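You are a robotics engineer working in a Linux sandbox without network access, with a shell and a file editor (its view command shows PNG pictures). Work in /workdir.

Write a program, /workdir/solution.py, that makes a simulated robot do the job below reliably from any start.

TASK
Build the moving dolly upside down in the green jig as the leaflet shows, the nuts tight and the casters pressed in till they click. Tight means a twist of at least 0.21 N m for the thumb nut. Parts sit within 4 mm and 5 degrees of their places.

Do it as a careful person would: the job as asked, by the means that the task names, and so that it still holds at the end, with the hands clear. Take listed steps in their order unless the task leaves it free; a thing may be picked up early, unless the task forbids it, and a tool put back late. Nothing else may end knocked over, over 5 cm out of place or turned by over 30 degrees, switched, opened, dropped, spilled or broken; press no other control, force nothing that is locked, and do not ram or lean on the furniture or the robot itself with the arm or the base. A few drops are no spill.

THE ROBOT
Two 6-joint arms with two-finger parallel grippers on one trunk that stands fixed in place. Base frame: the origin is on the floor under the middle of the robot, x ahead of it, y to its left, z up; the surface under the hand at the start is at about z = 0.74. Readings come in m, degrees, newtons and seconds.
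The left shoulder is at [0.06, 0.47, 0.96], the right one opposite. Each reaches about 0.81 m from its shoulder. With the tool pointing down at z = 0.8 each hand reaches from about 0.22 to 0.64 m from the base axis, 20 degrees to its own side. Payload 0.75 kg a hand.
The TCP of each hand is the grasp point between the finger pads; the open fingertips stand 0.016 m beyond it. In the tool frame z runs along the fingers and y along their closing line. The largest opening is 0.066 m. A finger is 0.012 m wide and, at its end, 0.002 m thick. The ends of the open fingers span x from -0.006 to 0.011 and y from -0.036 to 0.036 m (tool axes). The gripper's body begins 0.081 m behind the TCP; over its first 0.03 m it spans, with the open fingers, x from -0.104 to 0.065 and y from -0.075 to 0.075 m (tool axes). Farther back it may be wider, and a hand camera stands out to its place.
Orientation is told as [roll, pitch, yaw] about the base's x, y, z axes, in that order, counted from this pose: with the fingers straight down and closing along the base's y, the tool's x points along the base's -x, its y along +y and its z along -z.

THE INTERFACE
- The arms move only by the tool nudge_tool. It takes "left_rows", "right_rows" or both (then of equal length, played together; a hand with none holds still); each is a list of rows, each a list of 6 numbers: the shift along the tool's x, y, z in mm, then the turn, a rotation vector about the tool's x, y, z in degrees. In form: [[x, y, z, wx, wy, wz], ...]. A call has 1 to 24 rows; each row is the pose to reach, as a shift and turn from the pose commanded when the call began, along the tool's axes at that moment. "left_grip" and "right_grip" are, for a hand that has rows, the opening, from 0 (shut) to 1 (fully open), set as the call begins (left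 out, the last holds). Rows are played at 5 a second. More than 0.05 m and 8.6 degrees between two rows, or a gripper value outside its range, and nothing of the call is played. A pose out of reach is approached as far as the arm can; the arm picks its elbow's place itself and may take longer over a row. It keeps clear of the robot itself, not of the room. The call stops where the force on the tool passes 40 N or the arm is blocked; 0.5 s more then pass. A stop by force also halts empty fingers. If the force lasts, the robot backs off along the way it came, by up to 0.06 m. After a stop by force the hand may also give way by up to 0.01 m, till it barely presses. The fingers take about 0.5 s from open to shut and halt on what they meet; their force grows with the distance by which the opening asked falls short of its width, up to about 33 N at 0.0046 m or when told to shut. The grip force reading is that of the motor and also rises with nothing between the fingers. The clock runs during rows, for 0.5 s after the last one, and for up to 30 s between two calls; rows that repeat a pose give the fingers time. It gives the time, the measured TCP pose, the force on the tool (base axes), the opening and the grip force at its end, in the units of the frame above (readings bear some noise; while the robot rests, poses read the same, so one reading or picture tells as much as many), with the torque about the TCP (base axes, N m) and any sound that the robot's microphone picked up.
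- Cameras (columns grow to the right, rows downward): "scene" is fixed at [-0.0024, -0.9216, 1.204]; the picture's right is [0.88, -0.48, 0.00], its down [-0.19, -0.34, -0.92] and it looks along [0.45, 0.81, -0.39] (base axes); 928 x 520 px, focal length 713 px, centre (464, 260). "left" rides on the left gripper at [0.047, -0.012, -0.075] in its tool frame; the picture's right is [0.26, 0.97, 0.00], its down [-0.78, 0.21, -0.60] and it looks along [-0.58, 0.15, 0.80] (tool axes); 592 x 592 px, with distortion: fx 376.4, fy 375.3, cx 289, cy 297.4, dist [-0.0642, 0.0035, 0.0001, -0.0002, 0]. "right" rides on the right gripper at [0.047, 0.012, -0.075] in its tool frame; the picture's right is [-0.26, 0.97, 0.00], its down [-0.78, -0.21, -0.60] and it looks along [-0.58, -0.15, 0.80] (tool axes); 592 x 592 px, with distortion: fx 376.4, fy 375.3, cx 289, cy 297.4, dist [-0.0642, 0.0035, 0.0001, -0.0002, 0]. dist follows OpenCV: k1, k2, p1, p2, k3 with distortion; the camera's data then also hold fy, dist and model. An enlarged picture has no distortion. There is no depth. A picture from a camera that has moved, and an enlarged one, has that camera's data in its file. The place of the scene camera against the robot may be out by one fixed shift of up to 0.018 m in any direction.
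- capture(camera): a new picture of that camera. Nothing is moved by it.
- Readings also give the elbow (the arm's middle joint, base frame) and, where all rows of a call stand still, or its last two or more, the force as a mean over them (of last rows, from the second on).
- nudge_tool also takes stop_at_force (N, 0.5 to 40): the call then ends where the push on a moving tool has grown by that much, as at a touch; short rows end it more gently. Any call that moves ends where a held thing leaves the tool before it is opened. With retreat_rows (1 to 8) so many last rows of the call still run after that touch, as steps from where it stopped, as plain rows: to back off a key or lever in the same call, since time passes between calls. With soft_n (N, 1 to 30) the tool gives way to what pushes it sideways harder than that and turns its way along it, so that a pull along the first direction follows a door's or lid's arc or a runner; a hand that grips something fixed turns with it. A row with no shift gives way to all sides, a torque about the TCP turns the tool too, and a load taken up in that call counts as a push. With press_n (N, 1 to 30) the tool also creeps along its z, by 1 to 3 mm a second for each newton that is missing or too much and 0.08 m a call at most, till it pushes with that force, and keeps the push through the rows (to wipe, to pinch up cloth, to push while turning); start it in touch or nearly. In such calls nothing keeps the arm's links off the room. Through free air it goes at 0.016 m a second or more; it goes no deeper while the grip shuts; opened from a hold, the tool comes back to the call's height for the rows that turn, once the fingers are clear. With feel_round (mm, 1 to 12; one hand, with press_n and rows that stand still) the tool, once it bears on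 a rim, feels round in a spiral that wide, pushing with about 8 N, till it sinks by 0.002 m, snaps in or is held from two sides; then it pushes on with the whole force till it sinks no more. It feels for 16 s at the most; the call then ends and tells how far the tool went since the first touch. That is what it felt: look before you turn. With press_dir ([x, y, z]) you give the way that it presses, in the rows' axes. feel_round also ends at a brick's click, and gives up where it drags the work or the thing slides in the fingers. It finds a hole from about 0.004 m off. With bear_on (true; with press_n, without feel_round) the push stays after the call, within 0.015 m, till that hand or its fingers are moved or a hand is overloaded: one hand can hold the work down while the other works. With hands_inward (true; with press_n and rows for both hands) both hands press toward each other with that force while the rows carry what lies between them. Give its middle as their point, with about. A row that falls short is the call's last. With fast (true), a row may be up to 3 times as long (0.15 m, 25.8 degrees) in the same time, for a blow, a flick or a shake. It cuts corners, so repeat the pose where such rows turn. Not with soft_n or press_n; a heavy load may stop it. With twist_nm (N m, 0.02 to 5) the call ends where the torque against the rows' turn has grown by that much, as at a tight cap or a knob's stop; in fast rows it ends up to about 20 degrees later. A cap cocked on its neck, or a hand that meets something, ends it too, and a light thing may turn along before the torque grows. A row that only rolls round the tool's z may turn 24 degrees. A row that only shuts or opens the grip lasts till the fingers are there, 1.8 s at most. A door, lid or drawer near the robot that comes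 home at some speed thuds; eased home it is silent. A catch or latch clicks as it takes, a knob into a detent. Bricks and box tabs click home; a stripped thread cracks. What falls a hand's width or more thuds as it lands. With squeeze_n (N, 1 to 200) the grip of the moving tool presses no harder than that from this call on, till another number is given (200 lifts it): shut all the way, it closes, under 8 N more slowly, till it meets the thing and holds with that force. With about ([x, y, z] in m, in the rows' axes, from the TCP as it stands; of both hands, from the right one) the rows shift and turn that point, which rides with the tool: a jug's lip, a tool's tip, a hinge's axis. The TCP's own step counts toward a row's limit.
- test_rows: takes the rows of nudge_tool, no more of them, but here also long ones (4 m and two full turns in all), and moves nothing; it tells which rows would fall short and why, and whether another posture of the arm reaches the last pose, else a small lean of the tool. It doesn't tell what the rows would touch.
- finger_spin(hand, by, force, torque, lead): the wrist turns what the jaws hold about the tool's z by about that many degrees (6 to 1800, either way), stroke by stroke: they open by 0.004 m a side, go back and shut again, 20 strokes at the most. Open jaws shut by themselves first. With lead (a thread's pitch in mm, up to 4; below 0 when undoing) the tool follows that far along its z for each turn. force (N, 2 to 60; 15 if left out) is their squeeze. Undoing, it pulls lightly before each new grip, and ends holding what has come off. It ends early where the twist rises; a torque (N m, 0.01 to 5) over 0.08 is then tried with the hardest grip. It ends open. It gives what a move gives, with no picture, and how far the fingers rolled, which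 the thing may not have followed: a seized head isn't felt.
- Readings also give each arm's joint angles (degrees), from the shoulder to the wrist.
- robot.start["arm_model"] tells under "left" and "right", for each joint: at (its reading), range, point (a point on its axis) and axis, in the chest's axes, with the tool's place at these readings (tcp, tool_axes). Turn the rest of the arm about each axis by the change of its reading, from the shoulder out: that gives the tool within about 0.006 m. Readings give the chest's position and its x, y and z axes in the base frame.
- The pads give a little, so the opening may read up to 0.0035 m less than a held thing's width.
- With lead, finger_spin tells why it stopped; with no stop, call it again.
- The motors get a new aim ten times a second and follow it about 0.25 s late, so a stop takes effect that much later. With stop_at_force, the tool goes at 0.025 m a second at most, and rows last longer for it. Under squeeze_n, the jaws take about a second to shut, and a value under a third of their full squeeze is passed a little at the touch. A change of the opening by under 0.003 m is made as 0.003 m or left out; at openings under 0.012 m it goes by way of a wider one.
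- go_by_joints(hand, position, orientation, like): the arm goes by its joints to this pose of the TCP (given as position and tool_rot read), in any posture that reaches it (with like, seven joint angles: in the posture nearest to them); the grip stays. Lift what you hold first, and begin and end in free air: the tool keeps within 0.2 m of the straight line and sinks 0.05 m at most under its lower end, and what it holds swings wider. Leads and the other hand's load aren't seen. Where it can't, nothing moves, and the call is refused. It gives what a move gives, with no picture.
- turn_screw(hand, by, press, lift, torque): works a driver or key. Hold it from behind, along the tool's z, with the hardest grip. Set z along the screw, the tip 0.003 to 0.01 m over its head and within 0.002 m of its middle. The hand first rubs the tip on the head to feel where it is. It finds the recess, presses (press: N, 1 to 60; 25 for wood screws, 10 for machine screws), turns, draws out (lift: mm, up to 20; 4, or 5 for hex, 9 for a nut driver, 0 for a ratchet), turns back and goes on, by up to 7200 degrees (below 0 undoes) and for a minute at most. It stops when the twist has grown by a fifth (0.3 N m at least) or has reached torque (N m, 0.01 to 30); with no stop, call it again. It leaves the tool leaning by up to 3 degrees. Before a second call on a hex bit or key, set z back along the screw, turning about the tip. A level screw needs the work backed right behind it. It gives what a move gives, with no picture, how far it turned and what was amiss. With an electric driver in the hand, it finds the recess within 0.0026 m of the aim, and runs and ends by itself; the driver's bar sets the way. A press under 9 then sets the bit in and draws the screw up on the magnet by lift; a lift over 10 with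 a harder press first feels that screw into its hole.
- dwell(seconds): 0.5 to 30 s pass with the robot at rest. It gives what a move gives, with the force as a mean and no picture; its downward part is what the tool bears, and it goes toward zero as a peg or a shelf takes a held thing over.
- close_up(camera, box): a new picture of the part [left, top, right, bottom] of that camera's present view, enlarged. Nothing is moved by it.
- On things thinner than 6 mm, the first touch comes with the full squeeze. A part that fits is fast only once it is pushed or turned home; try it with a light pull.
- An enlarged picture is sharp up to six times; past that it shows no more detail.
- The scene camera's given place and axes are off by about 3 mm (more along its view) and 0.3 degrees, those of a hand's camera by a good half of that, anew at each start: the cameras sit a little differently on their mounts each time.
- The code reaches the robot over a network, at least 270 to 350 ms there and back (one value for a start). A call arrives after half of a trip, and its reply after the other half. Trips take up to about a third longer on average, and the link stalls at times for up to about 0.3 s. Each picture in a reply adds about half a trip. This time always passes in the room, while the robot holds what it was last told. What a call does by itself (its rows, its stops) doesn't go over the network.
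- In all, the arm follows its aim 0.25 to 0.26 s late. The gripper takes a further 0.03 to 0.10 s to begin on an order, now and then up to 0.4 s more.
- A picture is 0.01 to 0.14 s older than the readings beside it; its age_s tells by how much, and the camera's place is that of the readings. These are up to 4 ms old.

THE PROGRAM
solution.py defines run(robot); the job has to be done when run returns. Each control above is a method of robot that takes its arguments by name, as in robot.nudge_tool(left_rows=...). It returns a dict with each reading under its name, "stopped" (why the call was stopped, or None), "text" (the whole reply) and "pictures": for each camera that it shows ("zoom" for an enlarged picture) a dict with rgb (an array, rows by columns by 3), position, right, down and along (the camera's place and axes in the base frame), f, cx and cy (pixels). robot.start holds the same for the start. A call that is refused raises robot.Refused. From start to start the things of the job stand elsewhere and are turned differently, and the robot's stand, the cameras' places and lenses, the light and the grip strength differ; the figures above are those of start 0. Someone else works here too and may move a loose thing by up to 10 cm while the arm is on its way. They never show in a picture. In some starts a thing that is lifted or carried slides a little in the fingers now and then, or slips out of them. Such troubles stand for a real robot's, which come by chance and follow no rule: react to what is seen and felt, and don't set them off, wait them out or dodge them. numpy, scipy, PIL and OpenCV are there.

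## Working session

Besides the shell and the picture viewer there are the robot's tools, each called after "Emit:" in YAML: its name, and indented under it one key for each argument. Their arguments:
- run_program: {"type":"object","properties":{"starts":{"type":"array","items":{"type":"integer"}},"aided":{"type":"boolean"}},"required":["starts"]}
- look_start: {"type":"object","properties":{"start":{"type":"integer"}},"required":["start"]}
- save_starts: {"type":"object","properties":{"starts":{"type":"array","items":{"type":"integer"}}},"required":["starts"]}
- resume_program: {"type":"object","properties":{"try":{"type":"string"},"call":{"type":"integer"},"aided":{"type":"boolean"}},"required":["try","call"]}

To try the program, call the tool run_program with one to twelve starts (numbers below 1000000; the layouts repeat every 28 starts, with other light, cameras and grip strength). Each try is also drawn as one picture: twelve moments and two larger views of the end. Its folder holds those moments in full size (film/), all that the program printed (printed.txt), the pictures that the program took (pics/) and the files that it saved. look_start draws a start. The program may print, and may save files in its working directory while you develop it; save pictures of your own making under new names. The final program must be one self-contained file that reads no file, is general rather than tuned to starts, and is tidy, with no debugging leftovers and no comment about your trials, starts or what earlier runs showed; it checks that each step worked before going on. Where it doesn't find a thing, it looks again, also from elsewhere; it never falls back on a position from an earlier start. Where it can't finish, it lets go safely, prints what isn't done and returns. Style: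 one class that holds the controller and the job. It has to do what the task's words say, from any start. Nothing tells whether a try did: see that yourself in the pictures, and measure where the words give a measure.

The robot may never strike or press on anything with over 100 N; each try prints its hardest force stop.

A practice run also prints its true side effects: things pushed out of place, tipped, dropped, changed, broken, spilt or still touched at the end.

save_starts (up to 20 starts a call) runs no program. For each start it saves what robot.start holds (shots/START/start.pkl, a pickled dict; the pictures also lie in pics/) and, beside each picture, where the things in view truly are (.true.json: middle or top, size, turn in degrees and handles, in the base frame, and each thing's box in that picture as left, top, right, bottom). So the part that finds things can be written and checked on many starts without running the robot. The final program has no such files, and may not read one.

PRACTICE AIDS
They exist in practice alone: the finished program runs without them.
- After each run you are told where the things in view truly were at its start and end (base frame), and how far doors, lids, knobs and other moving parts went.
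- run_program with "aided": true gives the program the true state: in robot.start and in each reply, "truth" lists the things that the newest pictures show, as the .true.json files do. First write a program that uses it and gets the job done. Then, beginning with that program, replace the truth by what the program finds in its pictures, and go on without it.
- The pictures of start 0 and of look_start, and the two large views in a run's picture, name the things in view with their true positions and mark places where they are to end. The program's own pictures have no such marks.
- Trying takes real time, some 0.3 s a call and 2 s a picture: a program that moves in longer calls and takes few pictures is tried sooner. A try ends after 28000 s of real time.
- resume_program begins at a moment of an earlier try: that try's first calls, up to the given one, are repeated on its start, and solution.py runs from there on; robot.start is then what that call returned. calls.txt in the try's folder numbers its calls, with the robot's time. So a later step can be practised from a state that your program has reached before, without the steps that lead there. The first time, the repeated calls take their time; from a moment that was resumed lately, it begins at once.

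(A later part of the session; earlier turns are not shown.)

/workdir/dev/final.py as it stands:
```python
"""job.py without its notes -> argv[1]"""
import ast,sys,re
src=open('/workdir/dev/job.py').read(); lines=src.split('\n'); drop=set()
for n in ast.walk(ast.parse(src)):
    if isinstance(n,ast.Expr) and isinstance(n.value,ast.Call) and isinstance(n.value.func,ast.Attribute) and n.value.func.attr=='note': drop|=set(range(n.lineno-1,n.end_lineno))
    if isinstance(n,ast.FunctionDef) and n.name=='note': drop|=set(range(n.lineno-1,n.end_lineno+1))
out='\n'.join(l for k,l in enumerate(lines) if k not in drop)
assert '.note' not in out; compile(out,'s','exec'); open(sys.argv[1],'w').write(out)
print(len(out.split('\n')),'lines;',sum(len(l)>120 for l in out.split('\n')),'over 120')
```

```bash
cd /workdir; python3 dev/final.py /tmp/clean.py; sed -n 1,560p /tmp/clean.py
```

```text
2333 lines; 0 over 120
"""Builds the moving dolly upside down in its jig, with two arms and their hand cameras.

Lengths are millimetres and angles radians. The work frame has its origin on the table under
the middle of the jig, x along the rails, y along the long boards and z up.
"""
from contextlib import suppress
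from types import SimpleNamespace

import cv2
import numpy as np
from scipy.spatial import ConvexHull
from scipy.spatial.transform import Rotation

cv2.setNumThreads(1)
inverse = np.linalg.inv
norm = np.linalg.norm
rad = np.radians
X, Y, Z = np.eye(3)


# ---------------------------------------------------------------- poses

def turn(vector):
    """Rotation matrices from rotation vectors."""
    vector = np.array(vector, float)
    return Rotation.from_rotvec(vector.reshape(-1, 3)).as_matrix().reshape(vector.shape + (3,))


def about(axis, angle):
    return turn(np.asarray(angle, float)[..., None] * axis)


def turn_vector(matrix):
    matrix = np.array(matrix)
    return Rotation.from_matrix(matrix.reshape(-1, 3, 3)).as_rotvec().reshape(matrix.shape[:-1])


def swing(a, b):
    """The shortest rotation that takes the unit vector a to b."""
    axis = np.cross(a, b)
    sine = norm(axis, axis=-1, keepdims=True)
    return turn(axis / np.maximum(sine, 1e-9) * np.arctan2(sine, (a * b).sum(-1, keepdims=True)))


def unit(vector):
    return vector / np.maximum(norm(vector, axis=-1, keepdims=True), 1e-9)


def pose(place=(0, 0, 0), axes=np.eye(3)):
    place = np.asarray(place, float)
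    result = np.zeros(np.broadcast_shapes(place.shape[:-1], axes.shape[:-2]) + (4, 4))
    result[..., :3, :3], result[..., :3, 3], result[..., 3, 3] = axes, place, 1
    return result


def carry(frame, points):
    """Points (n by 3) of one or many frames, in the frames' parent."""
    return points @ np.swapaxes(frame[..., :3, :3], -1, -2) + frame[..., None, :3, 3]


def spot(frame, point):
    return frame[..., :3, :3] @ np.asarray(point, float) + frame[..., :3, 3]


def shifted(frame, shift):
    return pose(frame[..., :3, 3] + shift, frame[..., :3, :3])


def moved(frame, step):
    """The frame shifted by step[:3] and turned by step[3:] about its own origin."""
    return pose(frame[..., :3, 3] + step[..., :3], turn(step[..., 3:]) @ frame[..., :3, :3])


def step_to(goal, frame):
    """The step that moves the frame onto the goal."""
    turned = turn_vector(goal[..., :3, :3] @ np.swapaxes(frame[..., :3, :3], -1, -2))
    return np.concatenate([goal[..., :3, 3] - frame[..., :3, 3], turned], -1)


def varied(frames, changes):
    """Each of some frames with each of some changes in its own axes."""
    return (frames[:, None] @ changes).reshape(-1, 4, 4)


def heading_of(frame):
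    return np.arctan2(frame[1, 0], frame[0, 0])


def levelled(frame):
    """The frame without its tilt."""
    return pose(frame[:3, 3], about(Z, heading_of(frame)))


def slopes(function, at, steps):
    """Numerical derivative of a vector function."""
    value = function(at)
    return np.stack([(function(at + d) - value) / d.sum() for d in np.diag(steps)], -1)


# ---------------------------------------------------------------- shapes

def solid(corners, colour=None):
    """A convex body: its planes, its triangles and its edges with the normals on both sides."""
    corners = np.asarray(corners, float)
    hull = ConvexHull(corners)
    normals, edges = hull.equations[:, :3], []
    for face, (triangle, neighbours) in enumerate(zip(hull.simplices, hull.neighbors)):
        for opposite, other in enumerate(neighbours):
            bend = normals[face] @ normals[other]
            if other > face and bend < 0.9995:
                ends = corners[np.delete(triangle, opposite)].ravel()
                edges.append(np.r_[ends, normals[face], normals[other], bend < 0.75])
    return SimpleNamespace(corners=corners, planes=np.unique(hull.equations.round(5), axis=0),
                           triangles=corners[hull.simplices], normals=normals,
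                           edges=np.array(edges), colour=colour)


def rectangle(length, width, z, at=(0, 0)):
    return np.array([[at[0] + a * length / 2, at[1] + b * width / 2, z]
                     for a in (-1, 1) for b in (-1, 1)])


def circle(radius, z, at=(0, 0), sides=20):
    angle = np.arange(sides) * 2 * np.pi / sides
    return np.c_[at[0] + radius * np.cos(angle), at[1] + radius * np.sin(angle), np.full(sides, z)]


def block(length, width, low, high, at=(0, 0), colour=None):
    return solid(np.r_[rectangle(length, width, low, at), rectangle(length, width, high, at)], colour)


def lathe(profile, at=(0, 0), colour=None, sides=20, frame=np.eye(4)):
    """A body of revolution from (radius, height) pairs."""
    return solid(carry(frame, np.vstack([circle(r, z, at, sides) for r, z in profile])), colour)


def rim(radius, z, at=(0, 0), facing=1, frame=np.eye(4)):
    """A circle drawn on a face, such as the mouth of a hole."""
    points = carry(frame, circle(radius, z, at))
    normal = np.tile(facing * frame[:3, 2], (len(points), 1))
    edges = np.c_[points, np.roll(points, 1, 0), normal, normal, np.ones(len(points))]
    return SimpleNamespace(planes=None, edges=edges, colour=None)


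def skin(body, spacing):
    """Evenly spread points on a body, with their normals."""
    a, b, c = body.triangles.swapaxes(0, 1)
    reach = np.cumsum(norm(np.cross(b - a, c - a), axis=1)) / 2
    count = np.arange(max(1, round(reach[-1] / spacing ** 2)))
    face = np.searchsorted(reach, (count + 0.5) / len(count) * reach[-1])
    u, v = np.sqrt((count * 0.7549 + 0.3) % 1)[:, None], ((count * 0.5698 + 0.6) % 1)[:, None]
    return (1 - u) * a[face] + u * (1 - v) * b[face] + u * v * c[face], body.normals[face]


def wire(edges, spacing):
    """Points along edges."""
    points = [np.linspace(e[:3], e[3:6], int(norm(e[3:6] - e[:3]) / spacing) + 2) for e in edges]
    points = np.vstack(points)
    return points[np.unique(np.round(points / (0.6 * spacing)), axis=0, return_index=True)[1]]


def shape(parts, spacing):
    """Bodies and rims as one rigid shape, with a coloured skin."""
    bodies = [part for part in parts if part.planes is not None]
    points, normals, colours = [], [], []
    for body in bodies:
        place, normal = skin(body, spacing)
        bare = np.ones(len(place), bool)
        for other in bodies:
            if other is not body:
                outside = (place + spacing / 2 * normal) @ other.planes[:, :3].T + other.planes[:, 3]
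                bare &= outside.max(1) > 0
        points.append(place[bare])
        normals.append(normal[bare])
        colours += [str(body.colour)] * bare.sum()
    corners = np.vstack([body.corners for body in bodies])
    edges = np.vstack([part.edges for part in parts])
    size = norm(corners, axis=1).max()
    return SimpleNamespace(bodies=bodies, edges=edges, points=np.vstack(points), normals=np.vstack(normals),
                           colours=np.array(colours), spacing=spacing, corners=corners, size=size, long=size > 100,
                           hull=wire(edges[edges[:, 12] > 0], spacing))


# ---------------------------------------------------------------- parts

JIG_TOP, BAR, BOARD, STUD, DOWEL = 12.0, 21.0, 18.0, 54.5, 38.0
PITCH_X, RAIL_Y, SOCKET_Y = 78.0, 100.0, 142.0
RACK_HOLES, RACK_TOP, PEGS = (-112.5, -37.5, 37.5, 112.5), 19.0, (-90, -30, 30, 90)
NUT, FLATS, STEM, AXLE = 7.3, 27.7, 16.0, np.array([15.8, 0, 40.5])


def jig_shape():
    parts = [block(248.2, 318.1, 0, JIG_TOP, colour="green")]
    for end in (-1, 1):
        for y in (-133, -67, -25, 25, 67, 133):
            parts.append(block(23.8, 7, JIG_TOP, JIG_TOP + 7, (end * 72.5, y)))
        for y in (-RAIL_Y, 0, RAIL_Y):
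            parts.append(block(10.6, 29, JIG_TOP, JIG_TOP + 7, (end * 112, y)))
        parts += [rim(3.5, JIG_TOP, (end * 113, y)) for y in (-149.1, 149.1)]
    return shape(parts, 14)


def pins(top, tip):
    return [lathe([(3.75, BAR), (3.75, top - 1.5), (tip, top)], (x, 0), sides=12) for x in (-PITCH_X, PITCH_X)]


def rail_shape():
    carpet = solid(np.r_[rectangle(206, 52, 0), rectangle(210, 56, 2), rectangle(210, 56, 10), rectangle(207, 53, 13)])
    return shape([block(206, 52, 13, BAR, colour="wood"), carpet] + pins(STUD, 3), 9)


def board_shape():
    holes = [rim(4.5, BOARD, (x, 0)) for x in (-RAIL_Y, 0, RAIL_Y)]
    sockets = [rim(radius, BOARD, (x, 0)) for x in (-SOCKET_Y, SOCKET_Y) for radius in (5.1, 12)]
    return shape([block(320, 50, 0, BOARD, colour="wood")] + holes + sockets, 10)


def holder_shape():
    pegs = [lathe([(radius, low), (radius, high)], (x, 0), sides=12)
            for x in PEGS for radius, low, high in ((7, 6, 16), (3.7, 16, 24))]
    return shape([block(250, 36, 0, 6, colour="tan")] + pegs, 8)


def caster_shape():
    axle = pose(AXLE, about(X, -np.pi / 2))
    plate = ((-13.4, 8.1), (-13.8, 9.8), (19.6, 8.1), (23.3, 43.7), (20.3, 47.4), (9.4, 47.4), (6.9, 45.8))
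    parts = [lathe([(3.5, -STEM), (4.9, 2.3 - STEM), (4.9, 0)], colour="steel", sides=12),
             lathe([(15.8, 0), (15.8, 7.3)], colour="steel"),
             block(33.3, 22.9, 8.4, 10.6, (2.95, 0)),
             lathe([(24.5, -7.1), (25, -5.6), (25, 5.6), (24.5, 7.1)], colour="red", sides=24, frame=axle)]
    for side in (-1, 1):
        parts += [solid([[x, side * y, z] for y in (11.55, 13.35) for x, z in plate], "steel"),
                  rim(14.6, side * 9, facing=side, frame=axle), rim(4.4, side * 14.8, facing=side, frame=axle)]
    form = shape(parts, 5)
    form.colours[(form.colours == "red") & (norm((form.points - AXLE)[:, [0, 2]], axis=1) < 14.6)] = "steel"
    return form


def finger_blade(side, opening):
    """The wedge of one finger in the tool frame."""
    corners = [[x, side * (opening / 2 + y), z]
               for xs, ys, z in (((-1.8, 7.8), (0.2, 3.4), 16), ((-23.7, 20.4), (6.3, 28.8), -45))
               for x in xs for y in ys]
    return solid(corners)


def finger_root(side, opening):
    return block(60, 29, -85, -45, (3, side * (opening / 2 + 20.5)))


FORMS = {
    "jig": jig_shape(),
    "leaflet": shape([solid([[x, y, z] for y in (-208, 208) for x, z in ((0, 0), (142, 268), (215, 0))], "paper")], 24),
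    "rack": shape([block(285, 40, 0, RACK_TOP, colour="oak")] + [rim(5.5, RACK_TOP, (x, 0)) for x in RACK_HOLES], 9),
    "holder": holder_shape(),
    "slat": shape([block(210, 40, 0, BAR, colour="wood")] + pins(DOWEL, 2.8), 9),
    "rail": rail_shape(),
    "board": board_shape(),
    "washer": shape([lathe([(13, -1), (13, 1)], colour="grey", sides=24), rim(4.4, 1), rim(4.4, -1, facing=-1)], 3),
    "nut": shape([lathe([(14.56, -3.6), (14.56, NUT)], colour="dark", sides=10), lathe([(9, -NUT), (9, -3.6)]),
                  rim(4.1, NUT), rim(4.1, -NUT, facing=-1)], 4),
    "caster": caster_shape(),
}
JIG = FORMS["jig"]
# ---------------------------------------------------------------- pictures

SIDE = 640
# How well a shape must fit to count as found, and to count as still there.
SURE, SEEN = 0.42, 0.35


def develop(picture):
    """A hand camera's picture without its distortion."""
    focal = picture["f"]
    lens = np.array([[focal, 0, picture["cx"]], [0, picture["fy"], picture["cy"]], [0, 0, 1]])
    ideal = np.array([[focal, 0, SIDE / 2], [0, focal, SIDE / 2], [0, 0, 1]])
    columns, rows = cv2.initUndistortRectifyMap(lens, np.array(picture["dist"], float), None, ideal,
                                                (SIDE, SIDE), cv2.CV_32FC1)
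    rgb = np.ascontiguousarray(picture["rgb"])
    outside = (np.minimum(columns, rows) < 3) | (columns > rgb.shape[1] - 4) | (rows > rgb.shape[0] - 4)
    rgb = cv2.remap(rgb, columns, rows, cv2.INTER_CUBIC, borderMode=cv2.BORDER_REPLICATE)
    tone = np.uint8(cv2.GaussianBlur(15.7 * np.sqrt(rgb.astype(np.float32) + 8), (0, 0), 0.6))
    return SimpleNamespace(rgb=rgb, tone=tone, focal=focal, outside=outside, blind=outside, backdrop=False, odds={})


def camera_reading(picture):
    axes = np.array([picture["right"], picture["down"], picture["along"]]).T
    return pose(1000 * np.array(picture["position"]), Rotation.from_matrix(axes).as_matrix())


def seen_from(view, frame):
    """The same picture with its camera somewhere else."""
    return SimpleNamespace(**{**vars(view), "frame": frame})


def project(view, points):
    local = (points - view.frame[:3, 3]) @ view.frame[:3, :3]
    return local[..., :2] / np.maximum(local[..., 2:], 4) * view.focal + SIDE / 2


def lookup(image, pixels):
    index = np.clip(np.rint(pixels), 0, SIDE - 1).astype(int)
    return image[index[..., 1], index[..., 0]]


def in_clear(view, pixels):
    """Which pixels lie in the picture and off the fingers."""
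    return (np.abs(pixels - SIDE / 2) < SIDE / 2).all(1) & ~lookup(view.blind, pixels)


def silhouette(view, corner_sets, margin):
    """The pixels covered by convex bodies."""
    mask = np.zeros((SIDE, SIDE), np.uint8)
    for corners in corner_sets:
        depth = (corners - view.frame[:3, 3]) @ view.frame[:3, 2] - 5
        near, far = depth < 0, depth >= 0
        share = depth[far][:, None] / (depth[far][:, None] - depth[near])
        cuts = corners[far][:, None] + share[..., None] * (corners[near] - corners[far][:, None])
        if far.any():
            pixels = project(view, np.r_[corners[far], cuts.reshape(-1, 3)])
            cv2.fillConvexPoly(mask, cv2.convexHull(np.rint(pixels).astype(np.int32)), 1)
    return cv2.dilate(mask, np.ones((2 * margin + 1,) * 2, np.uint8)) > 0


def hidden(bodies, points, eye):
    """Which points the bodies hide from the eye."""
    hit = np.zeros(len(points), bool)
    for body in bodies:
        height = points @ body.planes[:, :3].T + body.planes[:, 3] + 0.2
        rate = (eye - points) @ body.planes[:, :3].T
        share = -height / np.where(np.abs(rate) < 1e-9, 1e-9, rate)
        hit |= np.where(rate < 0, share, 0).max(1) < np.where(rate >= 0, share, 1).min(1)
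    return hit


def outline(view, form, frame, others=(), step=5):
    """Points along the edges of a shape that the view should show."""
    eye, edges = spot(inverse(frame), view.frame[:3, 3]), form.edges
    first, second = (((eye - edges[:, :3]) * edges[:, k:k + 3]).sum(1) > 0 for k in (6, 9))
    edges = edges[(first != second) | (first & (edges[:, 12] > 0))]
    run = edges[:, 3:6] - edges[:, :3]
    nearest = np.clip(((eye - edges[:, :3]) * run).sum(1) / (run * run).sum(1), 0, 1)[:, None]
    sight = edges[:, :3] + (nearest + 0.5) / 2 * run - eye
    length = norm(np.cross(run, unit(sight)), axis=1) * view.focal / norm(sight, axis=1) + 1e-6
    marks = np.arange(step / 2, length.sum(), step)
    index = np.searchsorted(np.cumsum(length), marks)
    share = ((np.cumsum(length)[index] - marks) / length[index])[:, None]
    points = edges[index, :3] + share * run[index]
    world = carry(frame, points)
    pixels = project(view, world)
    along = unit(project(view, carry(frame, points + 0.1 * unit(run[index]))) - pixels)
    keep = ((world - view.frame[:3, 3]) @ view.frame[:3, 2] > 15) & ~lookup(view.blind, pixels)
    keep &= (np.abs(pixels - SIDE / 2) < SIDE / 2 - 2).all(1)
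    keep[keep] = ~hidden(form.bodies, points[keep], eye)
    for other in others:
        back = inverse(other.frame)
        keep[keep] = ~hidden(other.form.bodies, carry(back, world[keep]), spot(back, view.frame[:3, 3]))
    return SimpleNamespace(points=points[keep], pixels=pixels[keep], across=along[keep][:, ::-1] * [1, -1])


def nearby_edges(view, line, reach):
    """For each outline point, offsets and weights of the three strongest edges across it."""
    if not len(line.points):
        return np.zeros((0, 3)), np.zeros((0, 3))
    track = line.pixels[:, None] + line.across[:, None] * np.arange(-reach - 1, reach + 2)[:, None]
    along = (line.across[:, ::-1] * [1, -1])[:, None]
    tones = sum(cv2.remap(view.tone, (track + side * along).astype(np.float32), None, cv2.INTER_LINEAR,
                          borderMode=cv2.BORDER_REPLICATE) / 3 for side in (-1.2, 0, 1.2))
    slope = norm(tones[:, 2:] - tones[:, :-2], axis=2) / 2
    before, middle, after = slope[:, :-2], slope[:, 1:-1], slope[:, 2:]
    peak = (middle >= before) & (middle > after) & (middle > 2.5) & ~lookup(view.blind, track[:, 2:-2])
    offset = np.arange(1 - reach, reach) + (before - after) / 2 / np.minimum(before - 2 * middle + after, -1e-3)
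    weight = np.where(peak, middle / (middle + 10), 0)
    best = np.argsort(-weight, 1)[:, :3]
    return np.take_along_axis(offset * peak, best, 1), np.take_along_axis(weight, best, 1)


def fit(form, frame, views, spread, others=(), prior=None, reaches=(9, 5, 3), slack=0.7):
    """Moves a shape until its edges lie on those of the pictures.

    spread is the covariance of its pose about the prior; slack is how far, in mm, each camera
    may be off. Returns the pose, the share of edges that agree, their number and the information.
    """
    prior = frame if prior is None else prior
    count = len(views)
    stiffness = np.zeros((6 + 2 * count,) * 2)
    stiffness[:6, :6] = 4 * inverse(spread)
    focus = [view.focal / norm(view.frame[:3, 3] - frame[:3, 3]) for view in views]
    stiffness[6:, 6:] = np.diag(4 / (slack * np.repeat(focus, 2) + 1e-3) ** 2)
    drift = np.zeros((count, 2))
    for reach in reaches:
        lines = [outline(view, form, frame, others, max(2.0, min(5.0, form.size * scale / 25)))
                 for view, scale in zip(views, focus)]
        for line, shift in zip(lines, drift):
            line.pixels = line.pixels + shift
        found = [nearby_edges(view, line, reach) for view, line in zip(views, lines)]
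        for blur in np.geomspace(reach / 2, max(reach / 5, 0.6), 5):
            matrix = stiffness.copy()
            pull = stiffness @ np.r_[step_to(prior, frame), -drift.ravel()]
            agree = []
            for k, (view, line, (offset, weight)) in enumerate(zip(views, lines, found)):
                world = carry(frame, line.points)
                pixels = project(view, world)
                miss = offset - ((pixels + drift[k] - line.pixels) * line.across).sum(1)[:, None]
                weight = weight * np.exp(-0.5 * (miss / blur) ** 2)
                total = weight.sum(1)
                miss, total = (weight * miss).sum(1) / (total + 1e-9), total / (total + 0.15)
                rate = ((project(view, world + 0.01 * np.eye(3)[:, None]) - pixels) * line.across).sum(2).T * 100
                rows = np.zeros((len(world), len(pull)))
                rows[:, :6] = np.c_[rate, np.cross(world - frame[:3, 3], rate)]
                rows[:, 6 + 2 * k:8 + 2 * k] = line.across
                matrix += rows.T @ (rows * total[:, None])
                pull += rows.T @ (total * miss)
                agree.append(total)
            step = np.linalg.solve(matrix, pull)
            frame, drift = moved(frame, step[:6]), drift + step[6:].reshape(-1, 2)
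    agree = np.concatenate(agree)
    return SimpleNamespace(frame=frame, quality=agree.sum() / (len(agree) + 5), count=len(agree),
                           information=(matrix - stiffness)[:6, :6])


def refine(form, frame, views, spread, others=(), reaches=(9, 5, 3), slack=0):
    """Fits a shape near a pose, reaching farther if it fits badly; a nut's corners may be turned any way."""
    starts, best = frame @ TWISTS if form is FORMS["nut"] else [frame], SimpleNamespace(quality=-1.0)
    for wider, farther in ((1, ()), (4, (2 * reaches[0],))):
        if best.quality < 0.55:
            fits = [fit(form, start, views, wider * spread, others, None, farther + reaches, slack) for start in starts]
            found = max(fits, key=lambda found: found.quality)
            best = found if found.quality > best.quality + 0.04 else best
    return best


def table_colour(view):
    """The usual colour of the bare table in a view, or None if it shows too little of it."""
    ground = np.array([[x, y, 0.0] for x in range(-190, 220, 6) for y in range(-470, 480, 6)])
    pixels = project(view, ground)
    colours = np.log(lookup(view.rgb, pixels[in_clear(view, pixels)]) + 6.0)
    red, green, blue = colours.T
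    colours = colours[(np.abs(red - green - 0.2) < 0.15) & (np.abs(red - blue - 0.3) < 0.25) & (green < 5.25)]
    if len(colours) < 200:
        return None
    alike = (np.abs(colours[:, 1] - np.arange(4, 5.25, 0.03)[:, None]) < 0.09)
    return np.median(colours[alike[alike.sum(1).argmax()]], 0)


def odds(view, colour):
    """For each pixel, from -1 to 1, whether it has this colour."""
    if not view.odds:
        small = cv2.resize(np.float32(view.rgb), None, fx=0.5, fy=0.5, interpolation=cv2.INTER_AREA)
        red, green, blue = (np.log(cv2.GaussianBlur(channel, (0, 0), 0.4) + 6) - float(level)
                            for channel, level in zip(cv2.split(small), view.table))
        plain = np.minimum((0.27 - green + red) / 0.04, (0.3 - red + green) / 0.1)
        grey = np.minimum((blue - red - 0.11) / 0.06, plain)
        bright = (green - 0.27) / 0.1
        table = np.minimum(np.minimum(-grey, plain), -bright)
        cast = float(view.table[1] - view.table[0])
        values = {"green": np.minimum(green - red + cast - 0.06, green - blue + 0.15) / 0.06,
                  "red": (red - green - 0.3) / 0.12,
                  "wood": np.minimum(bright, plain),
                  "oak": np.minimum(np.minimum(green - 0.12, 0.64 - green) / 0.1, plain),
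                  "tan": np.maximum(np.minimum((red - blue - 0.08) / 0.05, (green - 0.03) / 0.08), np.minimum(grey, 0)),
                  "grey": grey,
                  "steel": np.minimum(np.maximum(grey, np.minimum(-0.1, -0.6 * table)), (0.4 - red + green) / 0.1),
                  "dark": np.minimum(grey, (0.1 - green) / 0.1),
                  "paper": np.clip(np.minimum(grey, bright), 0, 1) - np.clip(table, 0, 1),
                  "table": table}
        view.odds.update({name: np.int8(100 * np.clip(value, -1, 1)) for name, value in values.items()})
    return cv2.resize(view.odds[colour] * np.float32(0.01), (SIDE, SIDE)) * ~(view.blind | view.backdrop)


def covered(view, things, above):
    """The pixels taken up by the parts of things that are higher than some level."""
    corner_sets = [carry(thing.frame, body.corners) for thing in things for body in thing.form.bodies]
    return silhouette(view, [np.maximum(c, [-np.inf, -np.inf, above]) for c in corner_sets if c[:, 2].max() > above], 1)


def cover(form, frames, views, maps):
    """How much of each pose's skin falls on pixels of the right colour, as an area in mm^2."""
    total = np.zeros(len(frames))
    for colour, images in maps.items():
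        mine = form.colours == colour
        points = carry(frames, form.points[mine])
        normals = form.normals[mine] @ np.swapaxes(frames[:, :3, :3], 1, 2)
        for view, image in zip(views, images):
            sight = view.frame[:3, 3] - points
            distance = norm(sight, axis=2)
            facing = np.maximum((sight * normals).sum(2), 0) * distance.mean() ** 2 / distance ** 3
            total += (facing * lookup(image, project(view, points))).sum(1)
    return total * form.spacing ** 2 / len(views)


def colour_maps(form, views, others=(), above=0):
    """For each colour of a shape and each view, the odds where no other thing is in the way."""
    twins = [other for other in others if other.form is form and not form.long]
    free = [~covered(view, others, above) & ~covered(view, twins, 0) for view in views]
    return {colour: [cv2.GaussianBlur(odds(view, colour) * mask, (0, 0), 2) for view, mask in zip(views, free)]
            for colour in set(form.colours) - {"None"}}


def search(form, frame, views, spread, maps, rounds=8, count=160):
    """Finds the pose near the given one whose skin best covers its colours in the pictures."""
    dice = np.random.default_rng(0)
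    mean, cloud, stiffness = np.zeros(6), spread, inverse(spread)
    for _ in range(rounds):
        steps = mean + dice.standard_normal((count, 6)) @ np.linalg.cholesky(cloud).T
        steps[0] = mean
        score = cover(form, moved(frame, steps), views, maps)
        score -= 0.003 * abs(score.max()) * ((steps @ stiffness) * steps).sum(1)
        best = steps[np.argsort(-score)[:count // 8]]
        cloud = 0.7 * (best - mean).T @ (best - mean) / len(best) + 0.15 * cloud
        mean = best.mean(0)
    return moved(frame, mean)


def loose(shift, lift, tilt, yaw):
    """A pose covariance from its spreads in mm and degrees."""
    return np.diag(np.r_[shift, shift, lift, rad([tilt, tilt, yaw])] ** 2)


def shown(view, form, frame):
    """The area, in pixels, that a shape takes up in the clear part of a view."""
    points = carry(frame, form.points)
    sight, pixels = view.frame[:3, 3] - points, project(view, points)
    facing = np.maximum((sight * (form.normals @ frame[:3, :3].T)).sum(1), 0) / norm(sight, axis=1) ** 3
    clear = in_clear(view, pixels) & (sight @ view.frame[:3, 2] < 0)
    return (facing * clear).sum() * (form.spacing * view.focal) ** 2


def best_views(views, form, frame, count):
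    areas = np.array([shown(view, form, frame) for view in views])
    return [views[k] for k in np.argsort(-areas)[:count] if areas[k] > max(0.12 * areas.max(), 100)]


def likeness(form, frame, views, maps):
    """From -1 to 1, how well the colours at a pose agree with the shape."""
    full = {colour: [np.abs(image) for image in images] for colour, images in maps.items()}
    return cover(form, frame[None], views, maps)[0] / (cover(form, frame[None], views, full)[0] + 10)


def beyond_doubt(form):
    """The score at which a match ends the search; long parts look much alike."""
    return 0.6 if form.long else 0.5


def likeliest(*matches):
    return max(matches, key=lambda found: found.score, default=SimpleNamespace(score=0.0))


def match(form, guesses, views, spread, others, pivot=(0, 0, 0)):
    """The best fit of a shape from groups of guessed poses; its score joins edges and colours."""
    first = guesses[0][0]
    views = best_views(views, form, first, 4)
    if not views:
        return likeliest()
    near = neighbours(form, first, others)
    maps = colour_maps(form, views, near, max(carry(first, form.corners)[:, 2].max() - 3, 0))
    groups, fits = [(group, cover(form, group, views, maps)) for group in guesses], []

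    def scored(frame, doubt, prior):
        found = fit(form, frame, views, doubt, near, prior, (14,) * int(form.long) + (7, 5, 3, 3))
```

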